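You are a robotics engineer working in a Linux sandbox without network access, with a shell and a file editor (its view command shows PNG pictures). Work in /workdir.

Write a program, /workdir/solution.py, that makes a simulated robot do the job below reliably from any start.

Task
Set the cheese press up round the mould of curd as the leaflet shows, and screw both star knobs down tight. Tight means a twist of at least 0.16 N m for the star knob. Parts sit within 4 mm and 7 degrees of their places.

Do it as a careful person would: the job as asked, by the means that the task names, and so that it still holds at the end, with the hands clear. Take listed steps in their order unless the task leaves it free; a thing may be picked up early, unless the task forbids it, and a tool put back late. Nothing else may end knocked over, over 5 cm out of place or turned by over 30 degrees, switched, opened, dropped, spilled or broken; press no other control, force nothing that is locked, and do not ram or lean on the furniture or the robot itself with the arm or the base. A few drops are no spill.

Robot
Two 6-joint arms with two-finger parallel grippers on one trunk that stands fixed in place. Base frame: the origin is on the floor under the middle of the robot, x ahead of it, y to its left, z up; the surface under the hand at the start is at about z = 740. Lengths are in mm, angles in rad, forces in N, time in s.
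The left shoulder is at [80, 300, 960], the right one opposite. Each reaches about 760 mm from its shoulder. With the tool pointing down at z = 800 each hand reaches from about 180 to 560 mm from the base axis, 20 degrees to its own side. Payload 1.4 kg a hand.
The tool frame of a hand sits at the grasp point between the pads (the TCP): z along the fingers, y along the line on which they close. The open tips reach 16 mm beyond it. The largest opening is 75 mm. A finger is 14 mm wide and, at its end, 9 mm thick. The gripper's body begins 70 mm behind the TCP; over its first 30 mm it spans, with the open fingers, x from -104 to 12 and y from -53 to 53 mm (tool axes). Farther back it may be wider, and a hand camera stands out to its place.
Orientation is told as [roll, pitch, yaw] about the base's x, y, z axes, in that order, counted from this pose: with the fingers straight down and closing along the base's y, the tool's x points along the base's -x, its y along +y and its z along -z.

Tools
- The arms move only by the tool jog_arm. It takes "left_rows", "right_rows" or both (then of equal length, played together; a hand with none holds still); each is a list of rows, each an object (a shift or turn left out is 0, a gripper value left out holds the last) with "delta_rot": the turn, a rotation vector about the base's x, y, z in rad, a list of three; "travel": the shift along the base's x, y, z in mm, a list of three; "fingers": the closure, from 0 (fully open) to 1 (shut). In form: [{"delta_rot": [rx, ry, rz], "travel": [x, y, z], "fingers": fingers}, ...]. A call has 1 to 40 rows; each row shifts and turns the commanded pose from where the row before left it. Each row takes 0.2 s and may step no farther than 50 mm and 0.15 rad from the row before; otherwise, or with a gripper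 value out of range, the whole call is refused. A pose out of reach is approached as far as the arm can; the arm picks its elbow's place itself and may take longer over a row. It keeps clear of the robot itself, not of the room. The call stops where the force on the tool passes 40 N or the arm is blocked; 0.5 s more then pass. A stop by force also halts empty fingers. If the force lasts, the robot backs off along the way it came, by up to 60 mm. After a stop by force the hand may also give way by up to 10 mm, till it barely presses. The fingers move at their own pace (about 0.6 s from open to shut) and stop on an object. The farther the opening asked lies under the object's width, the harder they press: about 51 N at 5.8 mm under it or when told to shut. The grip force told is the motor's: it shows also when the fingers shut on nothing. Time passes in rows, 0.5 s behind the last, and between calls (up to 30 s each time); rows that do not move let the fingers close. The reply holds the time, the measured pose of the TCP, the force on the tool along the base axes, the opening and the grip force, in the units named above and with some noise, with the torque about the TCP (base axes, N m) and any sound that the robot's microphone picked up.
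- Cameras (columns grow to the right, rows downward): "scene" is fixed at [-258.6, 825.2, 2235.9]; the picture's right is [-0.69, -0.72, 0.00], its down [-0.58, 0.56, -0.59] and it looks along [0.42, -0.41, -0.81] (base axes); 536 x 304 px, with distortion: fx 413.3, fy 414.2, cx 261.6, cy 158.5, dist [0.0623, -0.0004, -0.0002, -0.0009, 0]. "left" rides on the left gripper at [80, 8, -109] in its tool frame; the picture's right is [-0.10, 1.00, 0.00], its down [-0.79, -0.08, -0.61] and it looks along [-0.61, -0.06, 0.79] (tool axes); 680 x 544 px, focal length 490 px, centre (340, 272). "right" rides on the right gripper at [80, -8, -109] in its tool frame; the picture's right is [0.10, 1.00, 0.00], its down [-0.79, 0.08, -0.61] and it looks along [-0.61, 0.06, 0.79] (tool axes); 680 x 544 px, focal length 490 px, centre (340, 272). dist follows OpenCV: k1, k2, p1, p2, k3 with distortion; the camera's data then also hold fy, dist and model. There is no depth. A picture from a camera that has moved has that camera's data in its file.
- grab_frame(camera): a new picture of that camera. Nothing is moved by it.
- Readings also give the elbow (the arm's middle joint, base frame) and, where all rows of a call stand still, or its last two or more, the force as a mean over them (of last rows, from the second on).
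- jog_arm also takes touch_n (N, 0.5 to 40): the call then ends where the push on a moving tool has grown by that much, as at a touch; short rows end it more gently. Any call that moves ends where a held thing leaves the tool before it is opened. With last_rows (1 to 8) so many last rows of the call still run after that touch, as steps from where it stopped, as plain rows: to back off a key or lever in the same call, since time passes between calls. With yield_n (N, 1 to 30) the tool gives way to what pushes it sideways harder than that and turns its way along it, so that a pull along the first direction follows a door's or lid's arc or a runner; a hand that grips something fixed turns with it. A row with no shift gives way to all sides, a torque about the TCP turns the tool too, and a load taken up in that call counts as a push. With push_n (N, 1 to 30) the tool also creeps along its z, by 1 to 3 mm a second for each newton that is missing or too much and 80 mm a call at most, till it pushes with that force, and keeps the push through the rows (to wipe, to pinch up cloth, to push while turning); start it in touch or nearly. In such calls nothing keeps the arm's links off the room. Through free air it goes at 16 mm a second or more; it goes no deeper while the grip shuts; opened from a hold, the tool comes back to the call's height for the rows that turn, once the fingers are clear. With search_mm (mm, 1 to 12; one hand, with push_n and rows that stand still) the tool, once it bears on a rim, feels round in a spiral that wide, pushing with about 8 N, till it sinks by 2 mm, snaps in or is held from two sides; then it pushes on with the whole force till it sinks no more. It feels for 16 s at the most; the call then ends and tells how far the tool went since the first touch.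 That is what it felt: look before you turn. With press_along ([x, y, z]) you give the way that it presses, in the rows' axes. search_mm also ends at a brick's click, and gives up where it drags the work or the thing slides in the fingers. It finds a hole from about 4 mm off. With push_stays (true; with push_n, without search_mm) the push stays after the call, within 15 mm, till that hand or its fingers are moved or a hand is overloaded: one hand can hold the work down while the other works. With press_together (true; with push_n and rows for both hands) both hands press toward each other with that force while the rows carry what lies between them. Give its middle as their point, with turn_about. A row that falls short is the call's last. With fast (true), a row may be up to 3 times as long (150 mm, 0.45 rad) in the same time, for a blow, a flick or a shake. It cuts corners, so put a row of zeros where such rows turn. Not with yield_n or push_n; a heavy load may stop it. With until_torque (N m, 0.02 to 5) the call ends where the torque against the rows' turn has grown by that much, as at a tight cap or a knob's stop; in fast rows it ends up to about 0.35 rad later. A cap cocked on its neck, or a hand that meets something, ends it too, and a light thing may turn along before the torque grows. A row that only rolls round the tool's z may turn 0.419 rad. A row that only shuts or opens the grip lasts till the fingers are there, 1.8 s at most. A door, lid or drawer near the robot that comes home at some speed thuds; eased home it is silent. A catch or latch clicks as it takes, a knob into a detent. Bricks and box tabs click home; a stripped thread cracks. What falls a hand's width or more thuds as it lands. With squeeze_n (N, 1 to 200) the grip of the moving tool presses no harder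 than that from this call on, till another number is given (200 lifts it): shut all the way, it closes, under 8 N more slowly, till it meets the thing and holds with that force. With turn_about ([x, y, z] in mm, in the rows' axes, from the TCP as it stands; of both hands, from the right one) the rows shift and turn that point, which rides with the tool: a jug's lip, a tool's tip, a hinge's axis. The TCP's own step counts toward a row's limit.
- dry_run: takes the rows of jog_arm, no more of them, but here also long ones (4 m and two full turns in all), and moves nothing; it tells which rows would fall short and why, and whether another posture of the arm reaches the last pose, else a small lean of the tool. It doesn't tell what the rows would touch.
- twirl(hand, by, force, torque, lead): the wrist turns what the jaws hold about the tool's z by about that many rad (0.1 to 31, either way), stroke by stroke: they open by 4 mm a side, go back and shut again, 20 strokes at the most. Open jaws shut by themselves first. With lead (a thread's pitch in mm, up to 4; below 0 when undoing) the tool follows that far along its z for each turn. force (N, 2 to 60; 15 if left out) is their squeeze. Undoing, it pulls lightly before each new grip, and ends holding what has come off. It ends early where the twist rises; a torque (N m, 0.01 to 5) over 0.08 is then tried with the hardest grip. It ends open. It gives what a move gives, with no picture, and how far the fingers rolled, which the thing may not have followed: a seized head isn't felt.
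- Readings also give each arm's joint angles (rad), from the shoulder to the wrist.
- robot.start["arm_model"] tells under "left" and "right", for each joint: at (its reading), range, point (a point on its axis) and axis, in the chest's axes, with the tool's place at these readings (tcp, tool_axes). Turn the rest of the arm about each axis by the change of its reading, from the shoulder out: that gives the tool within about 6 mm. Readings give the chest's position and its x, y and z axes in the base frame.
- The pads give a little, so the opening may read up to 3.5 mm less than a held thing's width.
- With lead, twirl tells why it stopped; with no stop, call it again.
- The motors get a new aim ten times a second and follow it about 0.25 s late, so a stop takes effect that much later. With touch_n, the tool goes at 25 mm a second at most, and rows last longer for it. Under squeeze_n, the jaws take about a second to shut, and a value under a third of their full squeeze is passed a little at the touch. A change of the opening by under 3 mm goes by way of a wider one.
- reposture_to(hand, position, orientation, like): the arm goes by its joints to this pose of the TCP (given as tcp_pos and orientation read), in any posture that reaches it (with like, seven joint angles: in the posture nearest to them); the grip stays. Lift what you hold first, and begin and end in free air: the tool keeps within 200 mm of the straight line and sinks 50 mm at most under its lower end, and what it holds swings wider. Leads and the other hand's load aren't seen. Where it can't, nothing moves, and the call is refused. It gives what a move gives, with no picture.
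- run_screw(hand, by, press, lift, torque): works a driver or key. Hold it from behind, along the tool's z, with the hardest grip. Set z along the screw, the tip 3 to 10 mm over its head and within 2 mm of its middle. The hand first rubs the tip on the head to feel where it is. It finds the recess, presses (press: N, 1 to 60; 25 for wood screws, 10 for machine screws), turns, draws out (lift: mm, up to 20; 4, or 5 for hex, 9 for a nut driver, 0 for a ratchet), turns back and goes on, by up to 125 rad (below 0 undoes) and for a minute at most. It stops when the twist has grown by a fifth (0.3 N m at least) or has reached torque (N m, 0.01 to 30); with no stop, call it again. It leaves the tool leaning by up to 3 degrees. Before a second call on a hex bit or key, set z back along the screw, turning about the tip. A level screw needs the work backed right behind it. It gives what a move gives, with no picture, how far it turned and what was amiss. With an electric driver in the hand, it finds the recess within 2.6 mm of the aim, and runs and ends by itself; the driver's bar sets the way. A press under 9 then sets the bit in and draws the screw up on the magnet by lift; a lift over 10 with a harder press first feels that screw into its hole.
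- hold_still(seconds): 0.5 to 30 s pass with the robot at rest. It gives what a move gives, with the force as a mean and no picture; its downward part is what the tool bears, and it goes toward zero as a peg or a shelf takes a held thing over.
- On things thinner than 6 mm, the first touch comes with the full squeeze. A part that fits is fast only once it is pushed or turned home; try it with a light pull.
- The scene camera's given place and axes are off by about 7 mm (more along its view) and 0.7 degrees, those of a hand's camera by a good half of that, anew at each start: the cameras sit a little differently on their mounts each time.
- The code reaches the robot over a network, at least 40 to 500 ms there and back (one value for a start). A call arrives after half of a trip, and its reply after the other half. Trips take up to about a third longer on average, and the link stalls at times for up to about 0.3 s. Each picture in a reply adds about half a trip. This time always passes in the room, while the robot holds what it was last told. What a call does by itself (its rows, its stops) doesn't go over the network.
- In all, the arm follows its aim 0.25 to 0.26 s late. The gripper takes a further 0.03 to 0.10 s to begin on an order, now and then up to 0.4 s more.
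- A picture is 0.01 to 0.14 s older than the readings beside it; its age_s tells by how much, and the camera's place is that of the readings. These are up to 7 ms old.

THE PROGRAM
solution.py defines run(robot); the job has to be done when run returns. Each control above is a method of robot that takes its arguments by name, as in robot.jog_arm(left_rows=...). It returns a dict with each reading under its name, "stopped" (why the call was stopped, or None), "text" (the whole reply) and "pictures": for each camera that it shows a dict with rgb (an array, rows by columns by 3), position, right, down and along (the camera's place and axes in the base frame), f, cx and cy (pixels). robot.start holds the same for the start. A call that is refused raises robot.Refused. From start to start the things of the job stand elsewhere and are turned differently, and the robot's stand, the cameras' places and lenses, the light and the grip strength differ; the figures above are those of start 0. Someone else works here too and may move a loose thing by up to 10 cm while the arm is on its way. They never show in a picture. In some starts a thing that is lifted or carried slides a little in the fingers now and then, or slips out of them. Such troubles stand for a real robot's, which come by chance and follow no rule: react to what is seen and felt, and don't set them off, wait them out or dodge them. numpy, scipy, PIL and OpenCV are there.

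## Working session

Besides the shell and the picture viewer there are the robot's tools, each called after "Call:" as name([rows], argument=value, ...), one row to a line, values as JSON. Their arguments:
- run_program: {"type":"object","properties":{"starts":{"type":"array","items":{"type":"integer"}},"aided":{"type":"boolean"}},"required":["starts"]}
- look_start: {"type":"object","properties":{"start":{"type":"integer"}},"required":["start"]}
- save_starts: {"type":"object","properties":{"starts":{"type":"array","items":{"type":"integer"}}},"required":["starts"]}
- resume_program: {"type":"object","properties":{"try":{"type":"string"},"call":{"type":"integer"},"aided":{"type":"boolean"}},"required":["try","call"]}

Start 0 reads:
t: 0.0
left_tcp_pos: [397.5, 298.8, 883.6]
left_orientation: [-0.003, 0.003, -0.006]
left_wrist_force: [0.2, -0.6, 0.4]
left_torque: [-0.02, 0.01, -0.03]
left_gripper_width: 74.9
left_finger_force: 0.1
left_joint angles: [0.002, 0.473, 0.0, 1.623, 1.049, 1.567, -0.002]
left_elbow: [197.5, 302.9, 1192.6]
right_tcp_pos: [396.8, -299.9, 883.1]
right_orientation: [-0.005, 0.007, 0.004]
right_wrist_force: [-0.4, 0.0, -0.2]
right_torque: [-0.01, 0.0, 0.01]
right_gripper_width: 75.1
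right_finger_force: 0.1
right_joint angles: [0.002, 0.475, 0.0, 1.625, 1.049, 1.576, 0.0]
right_elbow: [201.1, -302.4, 1194.4]
chest position: [-0.0, -0.0, 960.1]
chest axes: [[1.0, 0.0, 0.0], [0.0, 1.0, 0.0], [0.0, 0.0, 1.0]]
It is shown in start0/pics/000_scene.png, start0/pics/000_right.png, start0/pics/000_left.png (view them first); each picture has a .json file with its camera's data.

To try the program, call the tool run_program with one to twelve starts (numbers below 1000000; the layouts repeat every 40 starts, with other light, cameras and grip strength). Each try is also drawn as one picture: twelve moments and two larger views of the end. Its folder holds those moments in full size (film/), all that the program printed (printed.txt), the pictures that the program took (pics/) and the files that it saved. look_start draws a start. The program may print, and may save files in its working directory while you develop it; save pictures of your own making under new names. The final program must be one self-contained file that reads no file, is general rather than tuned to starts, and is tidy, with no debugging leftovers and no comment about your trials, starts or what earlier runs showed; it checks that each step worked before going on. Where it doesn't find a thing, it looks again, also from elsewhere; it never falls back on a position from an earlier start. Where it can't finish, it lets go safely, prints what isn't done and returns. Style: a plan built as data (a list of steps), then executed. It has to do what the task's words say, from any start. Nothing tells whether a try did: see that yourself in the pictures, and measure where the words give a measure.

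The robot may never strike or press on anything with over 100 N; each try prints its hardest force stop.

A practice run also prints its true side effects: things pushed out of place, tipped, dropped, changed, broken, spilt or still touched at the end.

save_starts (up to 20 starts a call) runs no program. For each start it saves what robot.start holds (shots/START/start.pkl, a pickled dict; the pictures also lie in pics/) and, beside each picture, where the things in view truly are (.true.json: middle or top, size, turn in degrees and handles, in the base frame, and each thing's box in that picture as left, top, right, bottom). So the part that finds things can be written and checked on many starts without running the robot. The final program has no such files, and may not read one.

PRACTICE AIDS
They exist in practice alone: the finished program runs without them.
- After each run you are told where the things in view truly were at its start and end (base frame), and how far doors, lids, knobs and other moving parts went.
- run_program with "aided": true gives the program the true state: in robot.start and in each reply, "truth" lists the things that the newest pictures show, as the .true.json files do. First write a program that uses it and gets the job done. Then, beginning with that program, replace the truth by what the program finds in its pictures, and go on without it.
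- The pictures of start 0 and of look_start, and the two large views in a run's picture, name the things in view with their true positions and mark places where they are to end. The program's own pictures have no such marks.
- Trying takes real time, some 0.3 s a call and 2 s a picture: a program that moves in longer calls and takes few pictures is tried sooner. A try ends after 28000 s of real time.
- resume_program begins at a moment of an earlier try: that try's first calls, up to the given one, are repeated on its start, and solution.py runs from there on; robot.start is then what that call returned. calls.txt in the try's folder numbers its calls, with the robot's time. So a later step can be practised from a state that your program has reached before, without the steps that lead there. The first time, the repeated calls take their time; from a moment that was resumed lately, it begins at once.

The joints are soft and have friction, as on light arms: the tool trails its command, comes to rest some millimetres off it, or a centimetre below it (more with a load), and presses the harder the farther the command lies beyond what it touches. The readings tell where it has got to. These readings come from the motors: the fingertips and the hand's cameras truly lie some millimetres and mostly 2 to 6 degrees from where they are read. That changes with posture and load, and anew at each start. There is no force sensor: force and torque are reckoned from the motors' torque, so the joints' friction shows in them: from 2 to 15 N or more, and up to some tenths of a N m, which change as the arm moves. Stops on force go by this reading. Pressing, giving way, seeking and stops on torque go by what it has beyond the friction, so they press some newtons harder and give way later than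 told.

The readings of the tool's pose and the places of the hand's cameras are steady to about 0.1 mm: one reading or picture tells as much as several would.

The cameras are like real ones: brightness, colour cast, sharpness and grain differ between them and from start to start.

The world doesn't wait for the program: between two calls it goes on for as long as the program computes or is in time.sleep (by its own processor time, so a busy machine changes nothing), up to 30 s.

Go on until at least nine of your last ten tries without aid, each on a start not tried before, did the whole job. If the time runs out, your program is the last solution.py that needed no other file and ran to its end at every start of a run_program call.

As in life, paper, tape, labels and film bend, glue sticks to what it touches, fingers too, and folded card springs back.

```bash
cd /workdir; ls -laR . | head -50; for f in start0/pics/*.json; do echo $f; cat $f; echo; done; nproc; free -g; python3 -V; pip list 2>/dev/null
```

```text
.:
total 16
drwxr-xr-x  4 agent agent 4096 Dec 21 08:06 .
drwxr-xr-x 22 root  root  4096 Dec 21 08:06 ..
drwxr-xr-x  2 agent agent 4096 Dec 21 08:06 pics
drwxr-xr-x  3 agent agent 4096 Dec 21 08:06 start0

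./pics:
total 8
drwxr-xr-x 2 agent agent 4096 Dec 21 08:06 .
drwxr-xr-x 4 agent agent 4096 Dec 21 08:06 ..

./start0:
total 12
drwxr-xr-x 3 agent agent 4096 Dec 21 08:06 .
drwxr-xr-x 4 agent agent 4096 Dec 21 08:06 ..
drwxr-xr-x 2 agent agent 4096 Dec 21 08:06 pics

./start0/pics:
total 1092
drwxr-xr-x 2 agent agent   4096 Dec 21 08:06 .
drwxr-xr-x 3 agent agent   4096 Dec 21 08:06 ..
-rw-r--r-- 1 agent agent    196 Jan  1  1970 000_left.json
-rw-r--r-- 1 agent agent 409232 Jan  1  1970 000_left.png
-rw-r--r-- 1 agent agent    196 Jan  1  1970 000_right.json
-rw-r--r-- 1 agent agent 423752 Jan  1  1970 000_right.png
-rw-r--r-- 1 agent agent    277 Jan  1  1970 000_scene.json
-rw-r--r-- 1 agent agent 260631 Jan  1  1970 000_scene.png
start0/pics/000_left.json
{"position": [315.8, 306.3, 993.5], "right": [0.1028, 0.9947, -0.0065], "down": [0.7888, -0.0776, 0.6097], "along": [0.606, -0.0678, -0.7925], "f": 489.8, "cx": 340.0, "cy": 272.0, "age_s": 0.055}
start0/pics/000_right.json
{"position": [317.5, -307.1, 992.8], "right": [-0.0998, 0.995, -0.0062], "down": [0.7911, 0.0831, 0.6061], "along": [0.6036, 0.0556, -0.7954], "f": 489.8, "cx": 340.0, "cy": 272.0, "age_s": 0.049}
start0/pics/000_scene.json
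{"position": [-258.6, 825.2, 2235.9], "right": [-0.6946, -0.7194, 0.0], "down": [-0.5806, 0.5606, -0.5905], "along": [0.4248, -0.4102, -0.807], "f": 413.3, "cx": 261.6, "cy": 158.5, "fy": 414.2, "dist": [0.0623, -0.0004, -0.0002, -0.0009, 0], "model": "radial", "age_s": 0.027}
2
               total        used        free      shared  buff/cache   available
Mem:               3           0           3           0           0           3
Swap:              0           0           0
Python 3.13.15
```

View /workdir/start0/pics/000_scene.png

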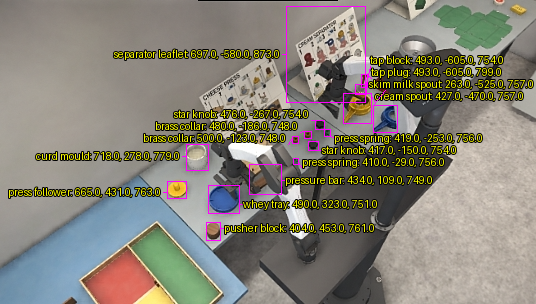

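View /workdir/start0/pics/000_right.png

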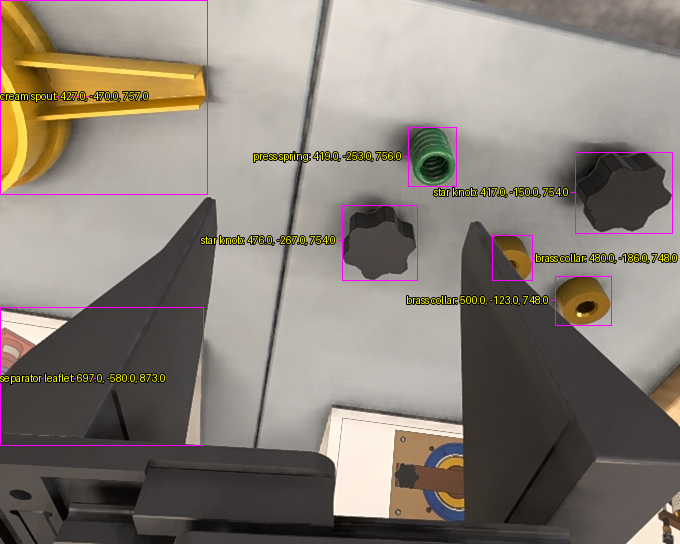

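View /workdir/start0/pics/000_left.png

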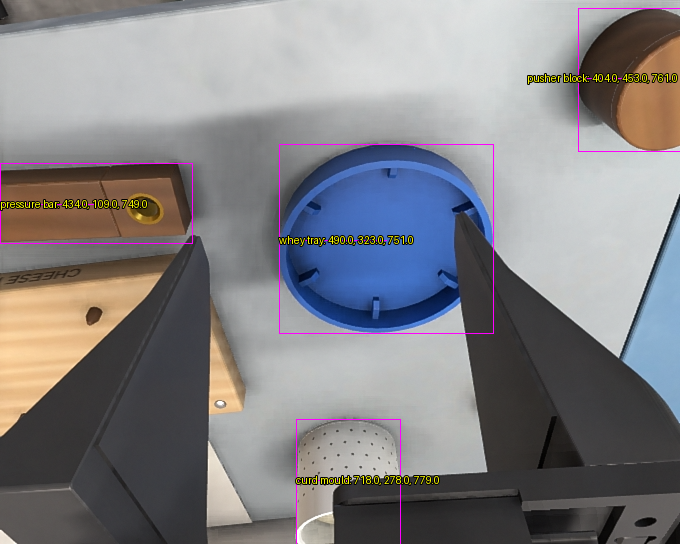

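Call:
save_starts(starts=[0,1,2,3,4,5,6,7,8,9,10,11,12,13,14,15,16,17,18,19])

```text
shots/0: start.pkl, pics/000_scene.true.json, pics/000_right.true.json, pics/000_left.true.json
shots/1: start.pkl, pics/000_scene.true.json, pics/000_right.true.json, pics/000_left.true.json
shots/2: start.pkl, pics/000_scene.true.json, pics/000_right.true.json, pics/000_left.true.json
shots/3: start.pkl, pics/000_scene.true.json, pics/000_right.true.json, pics/000_left.true.json
shots/4: start.pkl, pics/000_scene.true.json, pics/000_right.true.json, pics/000_left.true.json
shots/5: start.pkl, pics/000_scene.true.json, pics/000_right.true.json, pics/000_left.true.json
shots/6: start.pkl, pics/000_scene.true.json, pics/000_right.true.json, pics/000_left.true.json
shots/7: start.pkl, pics/000_scene.true.json, pics/000_right.true.json, pics/000_left.true.json
shots/8: start.pkl, pics/000_scene.true.json, pics/000_right.true.json, pics/000_left.true.json
shots/9: start.pkl, pics/000_scene.true.json, pics/000_right.true.json, pics/000_left.true.json
shots/10: start.pkl, pics/000_scene.true.json, pics/000_right.true.json, pics/000_left.true.json
shots/11: start.pkl, pics/000_scene.true.json, pics/000_right.true.json, pics/000_left.true.json
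shots/12: start.pkl, pics/000_scene.true.json, pics/000_right.true.json, pics/000_left.true.json
shots/13: start.pkl, pics/000_scene.true.json, pics/000_right.true.json, pics/000_left.true.json
shots/14: start.pkl, pics/000_scene.true.json, pics/000_right.true.json, pics/000_left.true.json
shots/15: start.pkl, pics/000_scene.true.json, pics/000_right.true.json, pics/000_left.true.json
shots/16: start.pkl, pics/000_scene.true.json, pics/000_right.true.json, pics/000_left.true.json
shots/17: start.pkl, pics/000_scene.true.json, pics/000_right.true.json, pics/000_left.true.json
shots/18: start.pkl, pics/000_scene.true.json, pics/000_right.true.json, pics/000_left.true.json
shots/19: start.pkl, pics/000_scene.true.json, pics/000_right.true.json, pics/000_left.true.json
```

Call:
look_start(start=1)

```text
t: 0.0
left_tcp_pos: [397.0, 300.5, 882.8]
left_orientation: [-0.005, 0.007, 0.0]
left_wrist_force: [-0.3, 1.1, 0.3]
left_torque: [-0.01, -0.01, -0.03]
left_gripper_width: 74.9
left_finger_force: 0.0
left_joint angles: [-0.003, 0.476, 0.0, 1.623, 1.049, 1.567, -0.002]
left_elbow: [200.2, 299.5, 1196.1]
right_tcp_pos: [398.6, -298.9, 883.4]
right_orientation: [0.003, 0.0, 0.002]
right_wrist_force: [0.6, 0.2, 0.1]
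right_torque: [-0.03, 0.01, 0.03]
right_gripper_width: 75.2
right_finger_force: 0.1
right_joint angles: [0.002, 0.473, 0.0, 1.623, 1.044, 1.567, 0.0]
right_elbow: [199.8, -301.6, 1196.3]
chest position: [0.0, -0.0, 960.0]
chest axes: [[1.0, 0.0, 0.0], [0.0, 1.0, 0.0], [0.0, 0.0, 1.0]]
pictures: runs/002_start1/pics/000_scene.png, runs/002_start1/pics/000_right.png, runs/002_start1/pics/000_left.png
```

```bash
cd /workdir; ls -R runs shots/0; cat shots/0/pics/000_scene.true.json; echo; cat shots/0/pics/000_left.true.json; python3 -c "
import pickle
d=pickle.load(open('shots/0/start.pkl','rb'))
for k,v in d.items():
    if k!='pictures': print(k,v)
for k,v in d['pictures'].items(): print(k,{a:(b if a!='rgb' else b.shape) for a,b in v.items()})
"; python3 -c "
import cv2,scipy,numpy,PIL;print(cv2.__version__,scipy.__version__,numpy.__version__)"; python3 -c "import matplotlib"; python3 -c "import torch"; python3 -c "import sklearn"; which gcc g++ cc
```

```text
runs:
002_start1

runs/002_start1:
pics

runs/002_start1/pics:
000_left.json
000_left.png
000_right.json
000_right.png
000_scene.json
000_scene.png

shots/0:
pics
start.pkl

shots/0/pics:
000_left.json
000_left.png
000_left.true.json
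000_right.json
000_right.png
000_right.true.json
000_scene.json
000_scene.png
000_scene.true.json
{"time_s": 0.0, "things": [{"name": "whey tray", "centre": [490.0, 323.0, 751.0], "size": [124.0, 124.0, 22.0], "yaw": 111.0, "tilt": 0, "foot_top_z": [740.0, 762.0], "box": [208, 185, 239, 213]}, {"name": "curd mould", "centre": [718.0, 278.0, 779.0], "size": [88.0, 88.0, 78.0], "yaw": -130.0, "tilt": 0, "foot_top_z": [740.0, 818.0], "box": [186, 144, 208, 170]}, {"name": "press follower", "centre": [665.0, 431.0, 763.0], "size": [78.0, 78.0, 46.0], "yaw": 3.0, "tilt": 0, "foot_top_z": [740.0, 786.0], "box": [167, 181, 186, 198]}, {"name": "pusher block", "centre": [404.0, 453.0, 761.0], "size": [52.0, 51.0, 42.0], "yaw": -157.0, "tilt": 0, "foot_top_z": [740.0, 782.0], "box": [206, 222, 220, 240]}, {"name": "pressure bar", "centre": [434.0, 109.0, 749.0], "size": [212.0, 36.0, 18.0], "yaw": -95.0, "tilt": 0, "foot_top_z": [740.0, 758.0], "box": [249, 164, 281, 194]}, {"name": "press spring", "centre": [410.0, -29.0, 756.0], "size": [22.0, 21.0, 32.0], "yaw": -148.0, "tilt": 0, "foot_top_z": [740.0, 772.0], "box": [293, 158, 298, 164]}, {"name": "brass collar", "centre": [480.0, -186.0, 748.0], "size": [29.0, 29.0, 16.0], "yaw": 23.0, "tilt": 0, "foot_top_z": [740.0, 756.0], "box": [304, 131, 311, 138]}, {"name": "press spring", "centre": [419.0, -253.0, 756.0], "size": [22.0, 21.0, 32.0], "yaw": -88.0, "tilt": 0, "foot_top_z": [740.0, 772.0], "box": [324, 129, 330, 136]}, {"name": "brass collar", "centre": [500.0, -123.0, 748.0], "size": [29.0, 29.0, 16.0], "yaw": -106.0, "tilt": 0, "foot_top_z": [740.0, 756.0], "box": [292, 136, 298, 143]}, {"name": "star knob", "centre": [476.0, -267.0, 754.0], "size": [41.0, 41.0, 28.0], "yaw": 58.0, "tilt": 0, "foot_top_z": [740.0, 768.0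], "box": [315, 120, 324, 129]}, {"name": "star knob", "centre": [417.0, -150.0, 754.0], "size": [41.0, 41.0, 28.0], "yaw": -136.0, "tilt": 0, "foot_top_z": [740.0, 768.0], "box": [308, 141, 318, 150]}, {"name": "cream spout", "centre": [427.0, -470.0, 757.0], "size": [199.0, 128.0, 34.0], "yaw": 100.0, "tilt": 0, "foot_top_z": [740.0, 774.0], "box": [343, 93, 371, 123]}, {"name": "skim milk spout", "centre": [263.0, -525.0, 757.0], "size": [199.0, 128.0, 34.0], "yaw": 82.0, "tilt": 0, "foot_top_z": [740.0, 774.0], "box": [373, 105, 397, 132]}, {"name": "tap plug", "centre": [493.0, -605.0, 799.0], "size": [24.0, 24.0, 103.0], "yaw": 90.0, "tilt": 0, "foot_top_z": [748.0, 851.0], "box": [361, 74, 367, 87]}, {"name": "tap block", "centre": [493.0, -605.0, 754.0], "size": [56.0, 56.0, 28.0], "yaw": 90.0, "tilt": 0, "foot_top_z": [740.0, 768.0], "box": [355, 84, 366, 94]}, {"name": "separator leaflet", "centre": [697.0, -580.0, 873.0], "size": [420.0, 193.0, 265.0], "yaw": -90.0, "tilt": 0, "foot_top_z": [740.0, 1005.0], "box": [286, 6, 365, 102]}]}
{"time_s": 0.0, "things": [{"name": "whey tray", "centre": [490.0, 323.0, 751.0], "size": [124.0, 124.0, 22.0], "yaw": 111.0, "tilt": 0, "foot_top_z": [740.0, 762.0], "box": [279, 144, 493, 333]}, {"name": "curd mould", "centre": [718.0, 278.0, 779.0], "size": [88.0, 88.0, 78.0], "yaw": -130.0, "tilt": 0, "foot_top_z": [740.0, 818.0], "box": [296, 419, 400, 544]}, {"name": "press follower", "centre": [665.0, 431.0, 763.0], "size": [78.0, 78.0, 46.0], "yaw": 3.0, "tilt": 0, "foot_top_z": [740.0, 786.0]}, {"name": "pusher block", "centre": [404.0, 453.0, 761.0], "size": [52.0, 51.0, 42.0], "yaw": -157.0, "tilt": 0, "foot_top_z": [740.0, 782.0], "box": [578, 8, 680, 151]}, {"name": "pressure bar", "centre": [434.0, 109.0, 749.0], "size":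 [212.0, 36.0, 18.0], "yaw": -95.0, "tilt": 0, "foot_top_z": [740.0, 758.0], "box": [0, 163, 192, 243]}, {"name": "press spring", "centre": [410.0, -29.0, 756.0], "size": [22.0, 21.0, 32.0], "yaw": -148.0, "tilt": 0, "foot_top_z": [740.0, 772.0]}, {"name": "brass collar", "centre": [480.0, -186.0, 748.0], "size": [29.0, 29.0, 16.0], "yaw": 23.0, "tilt": 0, "foot_top_z": [740.0, 756.0]}, {"name": "press spring", "centre": [419.0, -253.0, 756.0], "size": [22.0, 21.0, 32.0], "yaw": -88.0, "tilt": 0, "foot_top_z": [740.0, 772.0]}, {"name": "brass collar", "centre": [500.0, -123.0, 748.0], "size": [29.0, 29.0, 16.0], "yaw": -106.0, "tilt": 0, "foot_top_z": [740.0, 756.0]}, {"name": "star knob", "centre": [476.0, -267.0, 754.0], "size": [41.0, 41.0, 28.0], "yaw": 58.0, "tilt": 0, "foot_top_z": [740.0, 768.0]}, {"name": "star knob", "centre": [417.0, -150.0, 754.0], "size": [41.0, 41.0, 28.0], "yaw": -136.0, "tilt": 0, "foot_top_z": [740.0, 768.0]}, {"name": "cream spout", "centre": [427.0, -470.0, 757.0], "size": [199.0, 128.0, 34.0], "yaw": 100.0, "tilt": 0, "foot_top_z": [740.0, 774.0]}, {"name": "skim milk spout", "centre": [263.0, -525.0, 757.0], "size": [199.0, 128.0, 34.0], "yaw": 82.0, "tilt": 0, "foot_top_z": [740.0, 774.0]}, {"name": "tap plug", "centre": [493.0, -605.0, 799.0], "size": [24.0, 24.0, 103.0], "yaw": 90.0, "tilt": 0, "foot_top_z": [748.0, 851.0]}, {"name": "tap block", "centre": [493.0, -605.0, 754.0], "size": [56.0, 56.0, 28.0], "yaw": 90.0, "tilt": 0, "foot_top_z": [740.0, 768.0]}, {"name": "separator leaflet", "centre": [697.0, -580.0, 873.0], "size": [420.0, 193.0, 265.0], "yaw": -90.0, "tilt": 0, "foot_top_z": [740.0, 1005.0]}]}stopped None
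text t: 0.0
left_tcp_pos: [397.5, 298.8, 883.6]
left_orientation: [-0.003, 0.003, -0.006]
left_wrist_force: [0.2, -0.6, 0.4]
left_torque: [-0.02, 0.01, -0.03]
left_gripper_width: 74.9
left_finger_force: 0.1
left_joint angles: [0.002, 0.473, 0.0, 1.623, 1.049, 1.567, -0.002]
left_elbow: [197.5, 302.9, 1192.6]
right_tcp_pos: [396.8, -299.9, 883.1]
right_orientation: [-0.005, 0.007, 0.004]
right_wrist_force: [-0.4, 0.0, -0.2]
right_torque: [-0.01, 0.0, 0.01]
right_gripper_width: 75.1
right_finger_force: 0.1
right_joint angles: [0.002, 0.475, 0.0, 1.625, 1.049, 1.576, 0.0]
right_elbow: [201.1, -302.4, 1194.4]
chest position: [-0.0, -0.0, 960.1]
chest axes: [[1.0, 0.0, 0.0], [0.0, 1.0, 0.0], [0.0, 0.0, 1.0]]
t 0.0
left_tcp_pos [397.5, 298.8, 883.6]
left_orientation [-0.003, 0.003, -0.006]
left_wrist_force [0.2, -0.6, 0.4]
left_torque [-0.02, 0.01, -0.03]
left_gripper_width 74.9
left_finger_force 0.1
left_joint angles [0.002, 0.473, 0.0, 1.623, 1.049, 1.567, -0.002]
left_elbow [197.5, 302.9, 1192.6]
right_tcp_pos [396.8, -299.9, 883.1]
right_orientation [-0.005, 0.007, 0.004]
right_wrist_force [-0.4, 0.0, -0.2]
right_torque [-0.01, 0.0, 0.01]
right_gripper_width 75.1
right_finger_force 0.1
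right_joint angles [0.002, 0.475, 0.0, 1.625, 1.049, 1.576, 0.0]
right_elbow [201.1, -302.4, 1194.4]
chest position [-0.0, -0.0, 960.1]
chest axes [[1.0, 0.0, 0.0], [0.0, 1.0, 0.0], [0.0, 0.0, 1.0]]
arm_model {'left': {'at': [0.00209, 0.47368, 0.0, 1.62333, 1.04842, 1.56696, -0.00227], 'range': [[-2.58309, 3.01942], [-1.53589, 2.05949], [0.0, 0.0], [0.03491, 3.05433], [-1.53589, 1.53589], [0.03491, 3.10669], [-2.05949, 2.05949]], 'point': [[60.0, 300.0, -40.9], [80.0, 299.9, 0.0], [80.0, 299.9, 0.0], [200.4, 299.7, 234.9], [442.4, 299.2, 163.8], [481.6, 299.1, 89.6], [442.0, 299.0, 54.5]], 'axis': [[0.0, 0.0, -1.0], [0.0021, 1.0, 0.0], [0.0, 0.0, 0.0], [0.0021, 1.0, 0.0], [0.0021, 1.0, 0.0], [1.0, -0.0021, -0.0038], [0.0038, 0.0039, 1.0]], 'slides': [False, False, False, False, False, False, False], 'tcp': [397.5, 298.7, -76.4], 'tool_axes': [[-1.0, 0.0044, 0.0038], [0.0044, 1.0, -0.0039], [-0.0038, -0.0039, -1.0]]}, 'right': {'at': [0.00244, 0.47543, 0.0, 1.6242, 1.04964, 1.57568, -0.0007], 'range': [[-2.58309, 3.01942], [-1.53589, 2.05949], [0.0, 0.0], [0.03491, 3.05433], [-1.53589, 1.53589], [0.03491, 3.10669], [-2.05949, 2.05949]], 'point': [[60.0, -300.0, -40.9], [80.0, -299.9, 0.0], [80.0, -299.9, 0.0], [200.8, -299.6, 234.7], [442.6, -299.0, 163.0], [481.6, -298.9, 88.7], [441.8, -299.2, 53.7]], 'axis': [[0.0, 0.0, 1.0], [-0.0025, 1.0, 0.0], [0.0, 0.0, 0.0], [-0.0025, 1.0, 0.0], [-0.0025, 1.0, 0.0], [-1.0, -0.0025, 0.0076], [-0.0076, -0.0049, -1.0]], 'slides': [False, False, False, False, False, False, False], 'tcp': [396.8, -300.0, -77.0], 'tool_axes': [[-1.0, -0.0033, 0.0076], [-0.0033, 1.0, -0.0049], [-0.0076, -0.0049, -1.0]]}}
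scene {'position': array([-258.6,  825.2, 2235.9]), 'right': array([-0.6946, -0.7194,  0.    ]), 'down': array([-0.5806,  0.5606, -0.5905]), 'along': array([ 0.4248, -0.4102, -0.807 ]), 'f': 413.3, 'cx': 261.6, 'cy': 158.5, 'fy': 414.2, 'dist': array([ 0.0623, -0.0004, -0.0002, -0.0009,  0.    ]), 'model': 'radial', 'age_s': 0.027, 'rgb': (304, 536, 3)}
right {'position': array([ 317.5, -307.1,  992.8]), 'right': array([-0.0998,  0.995 , -0.0062]), 'down': array([0.7911, 0.0831, 0.6061]), 'along': array([ 0.6036,  0.0556, -0.7954]), 'f': 489.8, 'cx': 340.0, 'cy': 272.0, 'age_s': 0.049, 'rgb': (544, 680, 3)}
left {'position': array([315.8, 306.3, 993.5]), 'right': array([ 0.1028,  0.9947, -0.0065]), 'down': array([ 0.7888, -0.0776,  0.6097]), 'along': array([ 0.606 , -0.0678, -0.7925]), 'f': 489.8, 'cx': 340.0, 'cy': 272.0, 'age_s': 0.055, 'rgb': (544, 680, 3)}
4.12.0 1.16.1 2.3.5Traceback (most recent call last):
  File "<string>", line 1, in <module>
    import matplotlib
ModuleNotFoundError: No module named 'matplotlib'
Traceback (most recent call last):
  File "<string>", line 1, in <module>
    import torch
ModuleNotFoundError: No module named 'torch'
Traceback (most recent call last):
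  File "<string>", line 1, in <module>
    import sklearn
ModuleNotFoundError: No module named 'sklearn'
which: no gcc in (/usr/local/sbin:/usr/local/bin:/usr/sbin:/usr/bin:/sbin:/bin)
which: no g++ in (/usr/local/sbin:/usr/local/bin:/usr/sbin:/usr/bin:/sbin:/bin)
which: no cc in (/usr/local/sbin:/usr/local/bin:/usr/sbin:/usr/bin:/sbin:/bin)
```

View /workdir/runs/002_start1/pics/000_scene.png

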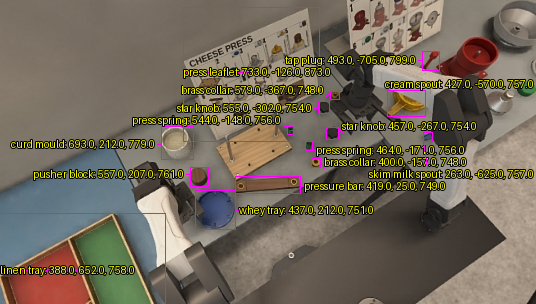

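Call:
save_starts(starts=[20,21,22,23,24,25,26,27,28,29,30,31,32,33,34,35,36,37,38,39])

```text
shots/20: start.pkl, pics/000_scene.true.json, pics/000_right.true.json, pics/000_left.true.json
shots/21: start.pkl, pics/000_scene.true.json, pics/000_right.true.json, pics/000_left.true.json
shots/22: start.pkl, pics/000_scene.true.json, pics/000_right.true.json, pics/000_left.true.json
shots/23: start.pkl, pics/000_scene.true.json, pics/000_right.true.json, pics/000_left.true.json
shots/24: start.pkl, pics/000_scene.true.json, pics/000_right.true.json, pics/000_left.true.json
shots/25: start.pkl, pics/000_scene.true.json, pics/000_right.true.json, pics/000_left.true.json
shots/26: start.pkl, pics/000_scene.true.json, pics/000_right.true.json, pics/000_left.true.json
shots/27: start.pkl, pics/000_scene.true.json, pics/000_right.true.json, pics/000_left.true.json
shots/28: start.pkl, pics/000_scene.true.json, pics/000_right.true.json, pics/000_left.true.json
shots/29: start.pkl, pics/000_scene.true.json, pics/000_right.true.json, pics/000_left.true.json
shots/30: start.pkl, pics/000_scene.true.json, pics/000_right.true.json, pics/000_left.true.json
shots/31: start.pkl, pics/000_scene.true.json, pics/000_right.true.json, pics/000_left.true.json
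shots/32: start.pkl, pics/000_scene.true.json, pics/000_right.true.json, pics/000_left.true.json
shots/33: start.pkl, pics/000_scene.true.json, pics/000_right.true.json, pics/000_left.true.json
shots/34: start.pkl, pics/000_scene.true.json, pics/000_right.true.json, pics/000_left.true.json
shots/35: start.pkl, pics/000_scene.true.json, pics/000_right.true.json, pics/000_left.true.json
shots/36: start.pkl, pics/000_scene.true.json, pics/000_right.true.json, pics/000_left.true.json
shots/37: start.pkl, pics/000_scene.true.json, pics/000_right.true.json, pics/000_left.true.json
shots/38: start.pkl, pics/000_scene.true.json, pics/000_right.true.json, pics/000_left.true.json
shots/39: start.pkl, pics/000_scene.true.json, pics/000_right.true.json, pics/000_left.true.json
```

```bash
cd /workdir; mkdir -p dev; cat > dev/mont.py <<'E'
import sys,cv2,numpy as np
def mont(files,cols,out,scale=1.0,labels=None):
    ims=[cv2.imread(f) if isinstance(f,str) else f for f in files]
    ims=[cv2.resize(i,None,fx=scale,fy=scale,interpolation=cv2.INTER_AREA if scale<1 else cv2.INTER_CUBIC) for i in ims]
    h=max(i.shape[0] for i in ims);w=max(i.shape[1] for i in ims)
    rows=(len(ims)+cols-1)//cols
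    M=np.zeros((rows*h,cols*w,3),np.uint8)
    for k,i in enumerate(ims):
        r,c=divmod(k,cols);M[r*h:r*h+i.shape[0],c*w:c*w+i.shape[1]]=i
        l=labels[k] if labels else (files[k][-28:] if isinstance(files[k],str) else str(k))
        cv2.putText(M,l,(c*w+3,r*h+14),0,0.45,(0,0,0),3);cv2.putText(M,l,(c*w+3,r*h+14),0,0.45,(0,255,255),1)
    cv2.imwrite(out,M)
if __name__=='__main__':
    mont(sys.argv[4:],int(sys.argv[2]),sys.argv[1],float(sys.argv[3]))
E
python3 dev/mont.py dev/m1.png 3 1 $(for i in $(seq 0 11); do echo shots/$i/pics/000_scene.png; done)
python3 dev/mont.py dev/m2.png 4 0.6 $(for i in $(seq 1 6); do echo shots/$i/pics/000_right.png shots/$i/pics/000_left.png; done)
```

```text
(no output)
```

View /workdir/dev/m1.png

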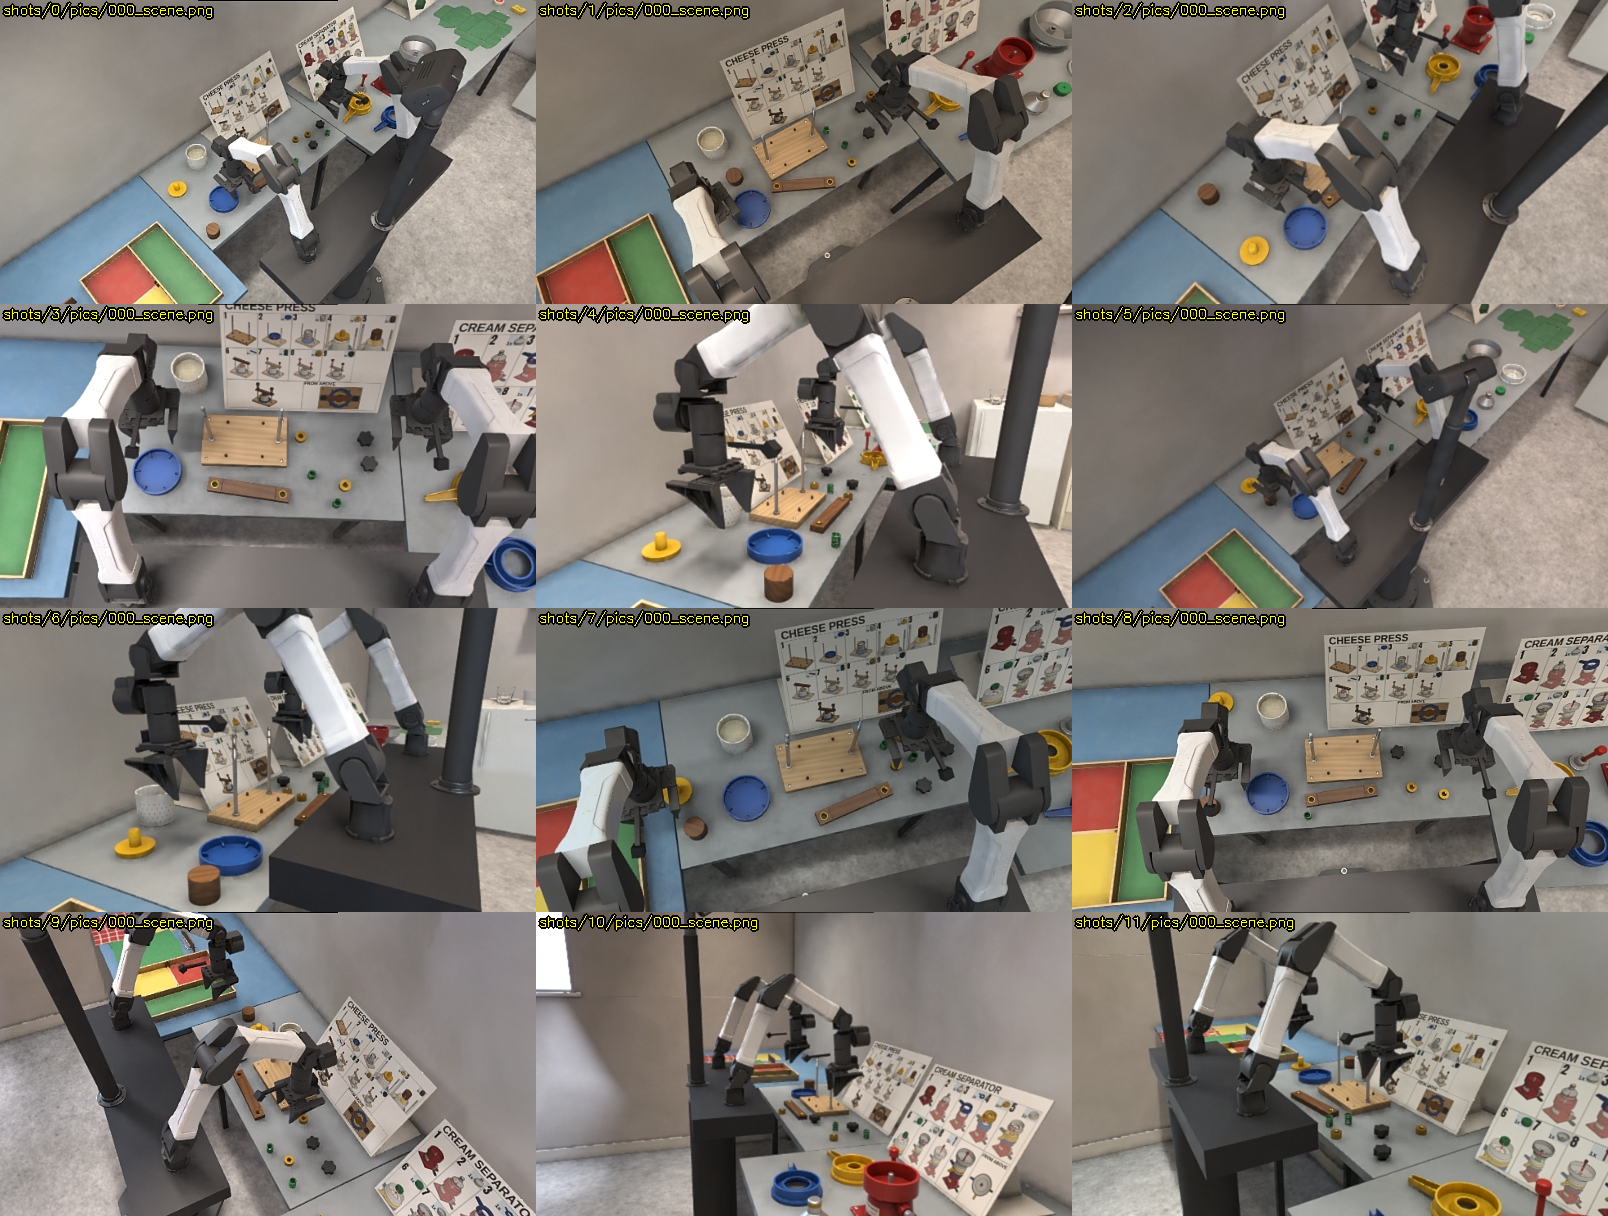

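View /workdir/dev/m2.png

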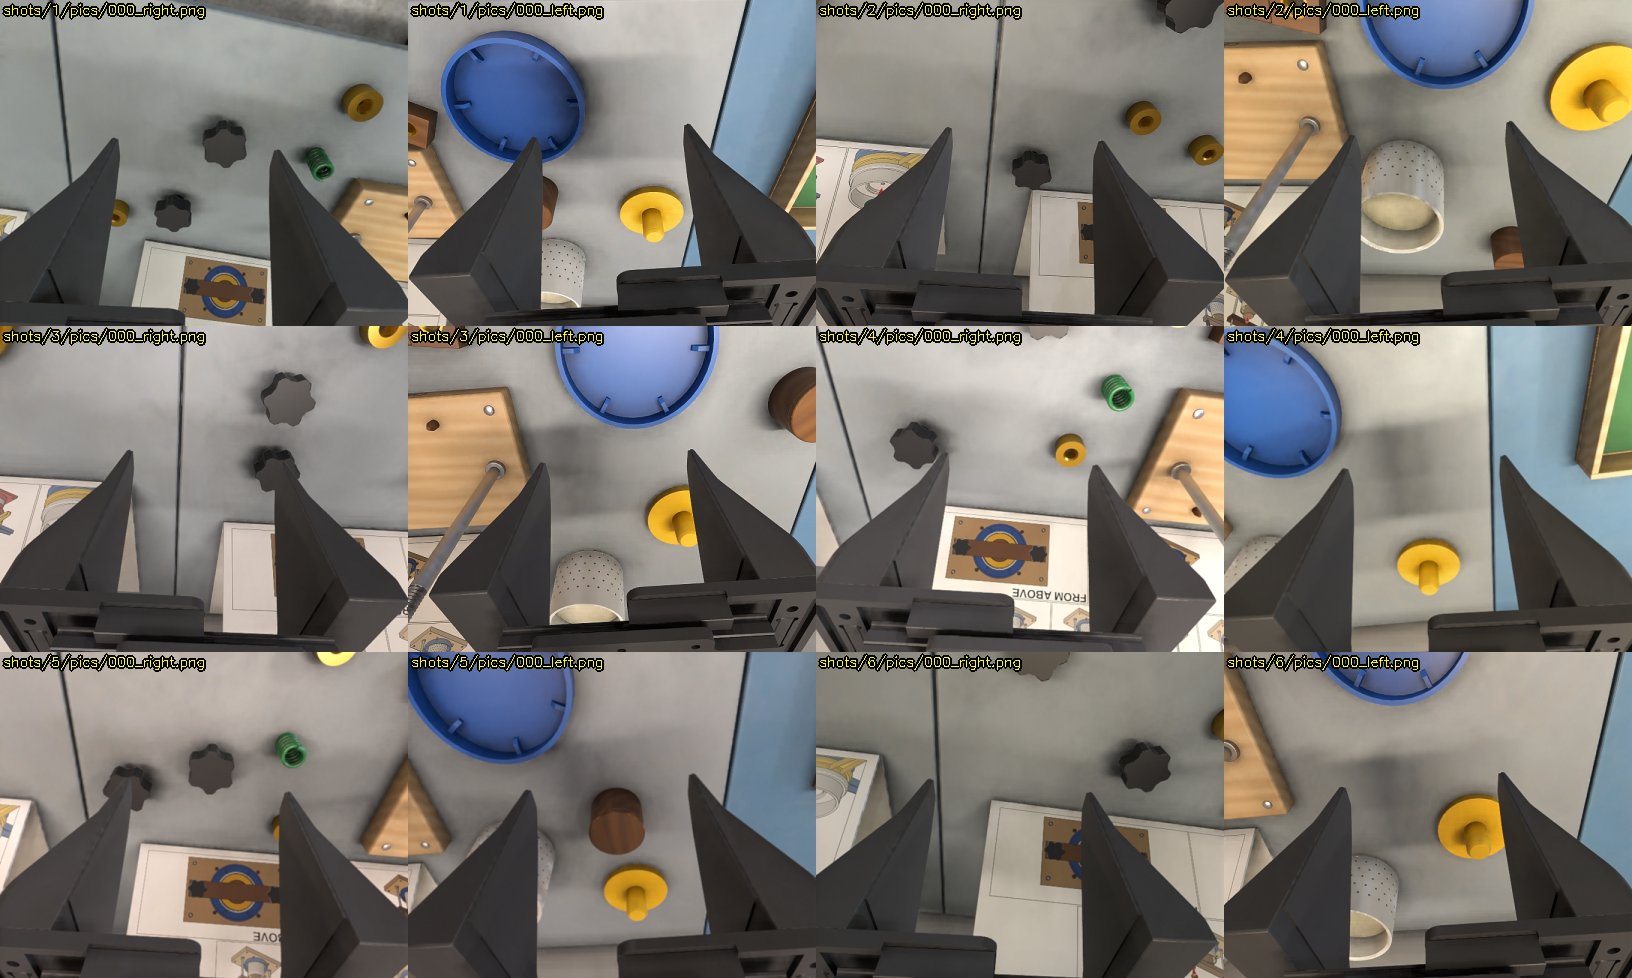

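```bash
cd /workdir; cat > dev/lay.py <<'E'
import json,glob,collections,pickle,numpy as np
D=collections.defaultdict(list)
for s in range(40):
    seen={}
    for c in ('scene','left','right'):
        for t in json.load(open(f'shots/{s}/pics/000_{c}.true.json'))['things']:
            seen[(t['name'],tuple(t['centre']))]=t
    for t in seen.values(): D[t['name']].append((s,t))
    d=pickle.load(open(f'shots/{s}/start.pkl','rb'))
    p=d['pictures']
    print(s,d['left_tcp_pos'],d['right_tcp_pos'],d['chest position'],p['left']['rgb'].shape,p['left']['f'],p['right']['f'],p['scene']['rgb'].shape,p['scene']['position'],[k for k in p['left'] if k not in ('position','right','down','along','f','cx','cy','age_s','rgb')])
for n,l in D.items():
    c=np.array([t['centre'] for s,t in l]);sz=np.array([t['size'] for s,t in l])
    print(n,len(l),c.min(0),c.max(0),sz.min(0),sz.max(0),min(t['yaw'] for s,t in l),max(t['yaw'] for s,t in l),set(k for s,t in l for k in t))
E
python3 dev/lay.py
```

```text
0 [397.5, 298.8, 883.6] [396.8, -299.9, 883.1] [-0.0, -0.0, 960.1] (544, 680, 3) 489.8 489.8 (304, 536, 3) [-258.6  825.2 2235.9] []
1 [397.0, 300.5, 882.8] [398.6, -298.9, 883.4] [0.0, -0.0, 960.0] (544, 680, 3) 489.8 489.8 (304, 536, 3) [ 156.2  213.4 1808.7] []
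2 [397.1, 300.7, 883.7] [396.8, -300.2, 883.6] [-0.0, 0.0, 959.8] (544, 680, 3) 489.8 489.8 (304, 536, 3) [  81.9  555.7 1678.1] []
3 [399.9, 299.2, 883.0] [398.5, -299.4, 883.3] [-0.0, -0.0, 960.0] (544, 680, 3) 489.8 489.8 (304, 536, 3) [  58.2   37.7 1789.3] []
4 [399.3, 298.1, 882.8] [396.7, -300.5, 883.4] [0.1, 0.0, 960.1] (544, 680, 3) 489.8 489.8 (304, 536, 3) [  70.3  784.1 1137.4] []
5 [399.0, 298.5, 883.4] [398.2, -299.1, 883.1] [-0.1, 0.0, 960.0] (544, 680, 3) 489.8 489.8 (304, 536, 3) [-332.9  775.7 2234.4] []
6 [400.1, 300.9, 883.1] [397.8, -300.1, 883.1] [0.1, 0.1, 959.8] (544, 680, 3) 489.8 489.8 (304, 536, 3) [ -40.7  831.7 1101.1] []
7 [395.9, 301.5, 888.7] [398.1, -298.3, 883.0] [-0.1, -0.1, 959.9] (544, 680, 3) 489.8 489.8 (304, 536, 3) [  96.8   51.  1797.7] []
8 [398.2, 301.9, 884.2] [397.1, -300.5, 883.1] [0.1, 0.1, 960.2] (544, 680, 3) 489.8 489.8 (304, 536, 3) [ 122.9   53.7 1837.6] []
9 [398.1, 301.8, 883.5] [397.5, -298.2, 882.8] [0.1, -0.1, 960.0] (544, 680, 3) 489.8 489.8 (304, 536, 3) [  41.9 -887.1 1876.3] []
10 [394.5, 300.5, 886.7] [397.7, -300.8, 886.0] [-0.2, 0.1, 960.0] (544, 680, 3) 489.8 489.8 (304, 536, 3) [  -98.4 -1625.3  1246.8] []
11 [397.1, 300.4, 883.0] [396.3, -298.6, 883.1] [-0.1, 0.0, 959.9] (544, 680, 3) 489.8 489.8 (304, 536, 3) [ -204.3 -1169.7  1240.9] []
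12 [399.2, 297.3, 883.4] [399.7, -299.4, 883.0] [0.0, 0.2, 960.2] (544, 680, 3) 489.8 489.8 (304, 536, 3) [-194.6  948.9 2173.9] []
13 [398.2, 299.3, 883.4] [397.7, -301.9, 883.5] [0.1, 0.2, 959.9] (544, 680, 3) 489.8 489.8 (304, 536, 3) [  14.5  667.  1982.1] []
14 [398.2, 300.8, 882.9] [398.8, -300.8, 883.4] [-0.0, 0.0, 960.0] (544, 680, 3) 489.8 489.8 (304, 536, 3) [ -23.1 -692.5 1414.8] []
15 [397.4, 299.0, 883.7] [397.5, -299.2, 882.9] [-0.0, 0.0, 959.8] (544, 680, 3) 489.8 489.8 (304, 536, 3) [ -294.6 -1089.7  2112.4] []
16 [397.8, 300.6, 883.4] [396.9, -300.6, 883.3] [0.1, -0.1, 960.1] (544, 680, 3) 489.8 489.8 (304, 536, 3) [  43.8  496.5 1685. ] []
17 [400.1, 297.7, 883.0] [398.4, -299.5, 883.1] [0.1, 0.0, 960.1] (544, 680, 3) 489.8 489.8 (304, 536, 3) [ -88.6 -784.7 1713.7] []
18 [399.7, 298.5, 882.8] [398.3, -300.0, 883.3] [-0.0, 0.0, 960.1] (544, 680, 3) 489.8 489.8 (304, 536, 3) [ 215.5  105.3 1802.5] []
19 [397.0, 299.6, 883.6] [398.7, -301.5, 883.0] [0.0, -0.0, 960.1] (544, 680, 3) 489.8 489.8 (304, 536, 3) [  41.1  -41.3 1796.3] []
20 [397.6, 301.6, 883.6] [396.6, -299.8, 883.0] [-0.0, 0.0, 959.9] (544, 680, 3) 489.8 489.8 (304, 536, 3) [ 117.1  -59.1 1824. ] []
21 [397.9, 300.3, 883.7] [258.3, -590.1, 884.9] [0.1, 0.1, 960.1] (544, 680, 3) 489.8 489.8 (304, 536, 3) [ 175.7 -184.5 1880.5] []
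22 [398.7, 299.9, 883.7] [397.1, -299.8, 883.3] [-0.1, 0.0, 960.1] (544, 680, 3) 489.8 489.8 (304, 536, 3) [ 138.4  -24.9 1788.4] []
23 [400.1, 298.4, 889.3] [397.7, -299.5, 883.0] [0.0, 0.2, 960.0] (544, 680, 3) 489.8 489.8 (304, 536, 3) [   7.9   93.  1781. ] []
24 [398.4, 302.1, 889.7] [400.5, -301.9, 888.1] [0.1, -0.0, 959.9] (544, 680, 3) 489.8 489.8 (304, 536, 3) [ 107.4  499.7 1639.9] []
25 [397.5, 299.6, 883.6] [397.4, -299.7, 883.3] [-0.0, 0.1, 959.9] (544, 680, 3) 489.8 489.8 (304, 536, 3) [-160.5  651.1 1922. ] []
26 [397.2, 298.7, 883.4] [396.6, -299.5, 883.0] [-0.0, -0.2, 959.9] (544, 680, 3) 489.8 489.8 (304, 536, 3) [ 109.4  248.  1814.3] []
27 [397.0, 299.5, 883.4] [399.8, -301.1, 882.9] [0.2, 0.1, 960.0] (544, 680, 3) 489.8 489.8 (304, 536, 3) [ -99.   578.7 1981.4] []
28 [397.7, 298.8, 883.5] [399.3, -301.7, 883.1] [-0.0, 0.0, 959.8] (544, 680, 3) 489.8 489.8 (304, 536, 3) [-214.9  593.7 1972.4] []
29 [397.7, 299.4, 883.1] [399.1, -299.6, 883.0] [0.1, 0.2, 959.8] (544, 680, 3) 489.8 489.8 (304, 536, 3) [ 124.9  301.2 1804.6] []
30 [399.3, 299.0, 883.8] [397.1, -302.1, 880.2] [-0.0, -0.1, 960.1] (544, 680, 3) 489.8 489.8 (304, 536, 3) [ -86.8  616.3 1934. ] []
31 [398.2, 299.0, 883.9] [397.8, -299.6, 883.0] [-0.0, -0.1, 959.9] (544, 680, 3) 489.8 489.8 (304, 536, 3) [-171.4  934.5 2134.5] []
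32 [397.2, 300.1, 883.8] [398.7, -301.9, 882.9] [0.1, -0.0, 960.2] (544, 680, 3) 489.8 489.8 (304, 536, 3) [ -44.4  682.3 1860. ] []
33 [399.6, 297.6, 883.5] [397.9, -299.7, 883.1] [-0.2, -0.0, 960.0] (544, 680, 3) 489.8 489.8 (304, 536, 3) [ -15.5  456.  1682.4] []
34 [396.7, 299.3, 883.5] [267.4, -589.0, 880.2] [0.0, -0.1, 960.0] (544, 680, 3) 489.8 489.8 (304, 536, 3) [ 153.9 -623.9 1732.4] []
35 [398.1, 298.3, 883.6] [396.7, -300.3, 883.3] [0.2, 0.0, 960.0] (544, 680, 3) 489.8 489.8 (304, 536, 3) [  24.   753.3 1272.6] []
36 [395.1, 300.6, 886.7] [398.1, -299.9, 883.1] [-0.0, -0.0, 960.0] (544, 680, 3) 489.8 489.8 (304, 536, 3) [-161.9 1133.  1294.1] []
37 [398.4, 299.8, 883.9] [398.4, -298.5, 882.9] [-0.2, 0.0, 960.0] (544, 680, 3) 489.8 489.8 (304, 536, 3) [ 227.4 -633.6 1645.2] []
38 [398.0, 297.2, 883.4] [395.3, -300.3, 883.3] [0.2, 0.1, 959.9] (544, 680, 3) 489.8 489.8 (304, 536, 3) [ 203.1  159.  1825.1] []
39 [394.5, 298.4, 891.8] [399.8, -299.8, 883.1] [0.0, -0.1, 960.0] (544, 680, 3) 489.8 489.8 (304, 536, 3) [  72.2  -78.6 1774.4] []
whey tray 40 [267. 103. 751.] [544. 384. 751.] [124. 124.  22.] [124. 124.  22.] -178.0 175.0 {'tilt', 'centre', 'yaw', 'name', 'size', 'foot_top_z'}
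curd mould 40 [465.  41. 779.] [736. 314. 779.] [88. 88. 78.] [88. 88. 78.] -178.0 175.0 {'tilt', 'centre', 'yaw', 'name', 'size', 'box', 'foot_top_z'}
press follower 40 [384.  99. 763.] [716. 439. 763.] [78. 78. 46.] [78. 78. 46.] -170.0 171.0 {'tilt', 'centre', 'yaw', 'name', 'size', 'foot_top_z'}
pusher block 40 [263.  68. 761.] [766. 464. 761.] [52. 51. 42.] [52. 51. 42.] -157.0 180.0 {'tilt', 'centre', 'yaw', 'name', 'size', 'foot_top_z'}
pressure bar 40 [ 260. -162.  749.] [460. 113. 749.] [212.  36.  18.] [212.  36.  18.] -117.0 90.0 {'tilt', 'centre', 'yaw', 'name', 'size', 'box', 'foot_top_z'}
press spring 80 [ 221. -466.  756.] [585. 110. 756.] [22. 21. 32.] [22. 21. 32.] -176.0 177.0 {'tilt', 'centre', 'yaw', 'name', 'size', 'box', 'foot_top_z'}
brass collar 78 [ 270. -478.  748.] [579. 147. 748.] [29. 29. 16.] [29. 29. 16.] -178.0 179.0 {'tilt', 'centre', 'yaw', 'name', 'size', 'box', 'foot_top_z'}
star knob 80 [ 278. -464.  754.] [586. -89. 754.] [41. 41. 28.] [41. 41. 28.] -168.0 154.0 {'tilt', 'centre', 'yaw', 'name', 'size', 'box', 'foot_top_z'}
cream spout 36 [ 277. -670.  757.] [ 427. -470.  757.] [199. 128.  34.] [199. 128.  34.] 100.0 100.0 {'tilt', 'centre', 'yaw', 'name', 'size', 'box', 'foot_top_z'}
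skim milk spout 23 [ 113. -725.  757.] [ 263. -525.  757.] [199. 128.  34.] [199. 128.  34.] 82.0 82.0 {'tilt', 'centre', 'yaw', 'name', 'size', 'box', 'foot_top_z'}
tap plug 18 [ 343. -805.  799.] [ 493. -605.  799.] [ 24.  24. 103.] [ 24.  24. 103.] 90.0 90.0 {'tilt', 'centre', 'yaw', 'name', 'size', 'foot_top_z'}
tap block 13 [ 343. -805.  754.] [ 493. -605.  754.] [56. 56. 28.] [56. 56. 28.] 90.0 90.0 {'tilt', 'centre', 'yaw', 'name', 'size', 'box', 'foot_top_z'}
separator leaflet 16 [ 547. -780.  873.] [ 697. -580.  873.] [420. 193. 265.] [420. 193. 265.] -90.0 -90.0 {'tilt', 'centre', 'yaw', 'name', 'size', 'box', 'foot_top_z'}
press leaflet 37 [ 587. -277.  873.] [744. -54. 873.] [420. 193. 265.] [420. 193. 265.] -94.0 -88.0 {'tilt', 'centre', 'yaw', 'name', 'size', 'box', 'foot_top_z'}
linen tray 30 [288. 552. 758.] [388. 702. 758.] [334. 396.  36.] [334. 396.  36.] -90.0 -90.0 {'tilt', 'centre', 'yaw', 'name', 'size', 'foot_top_z'}
```

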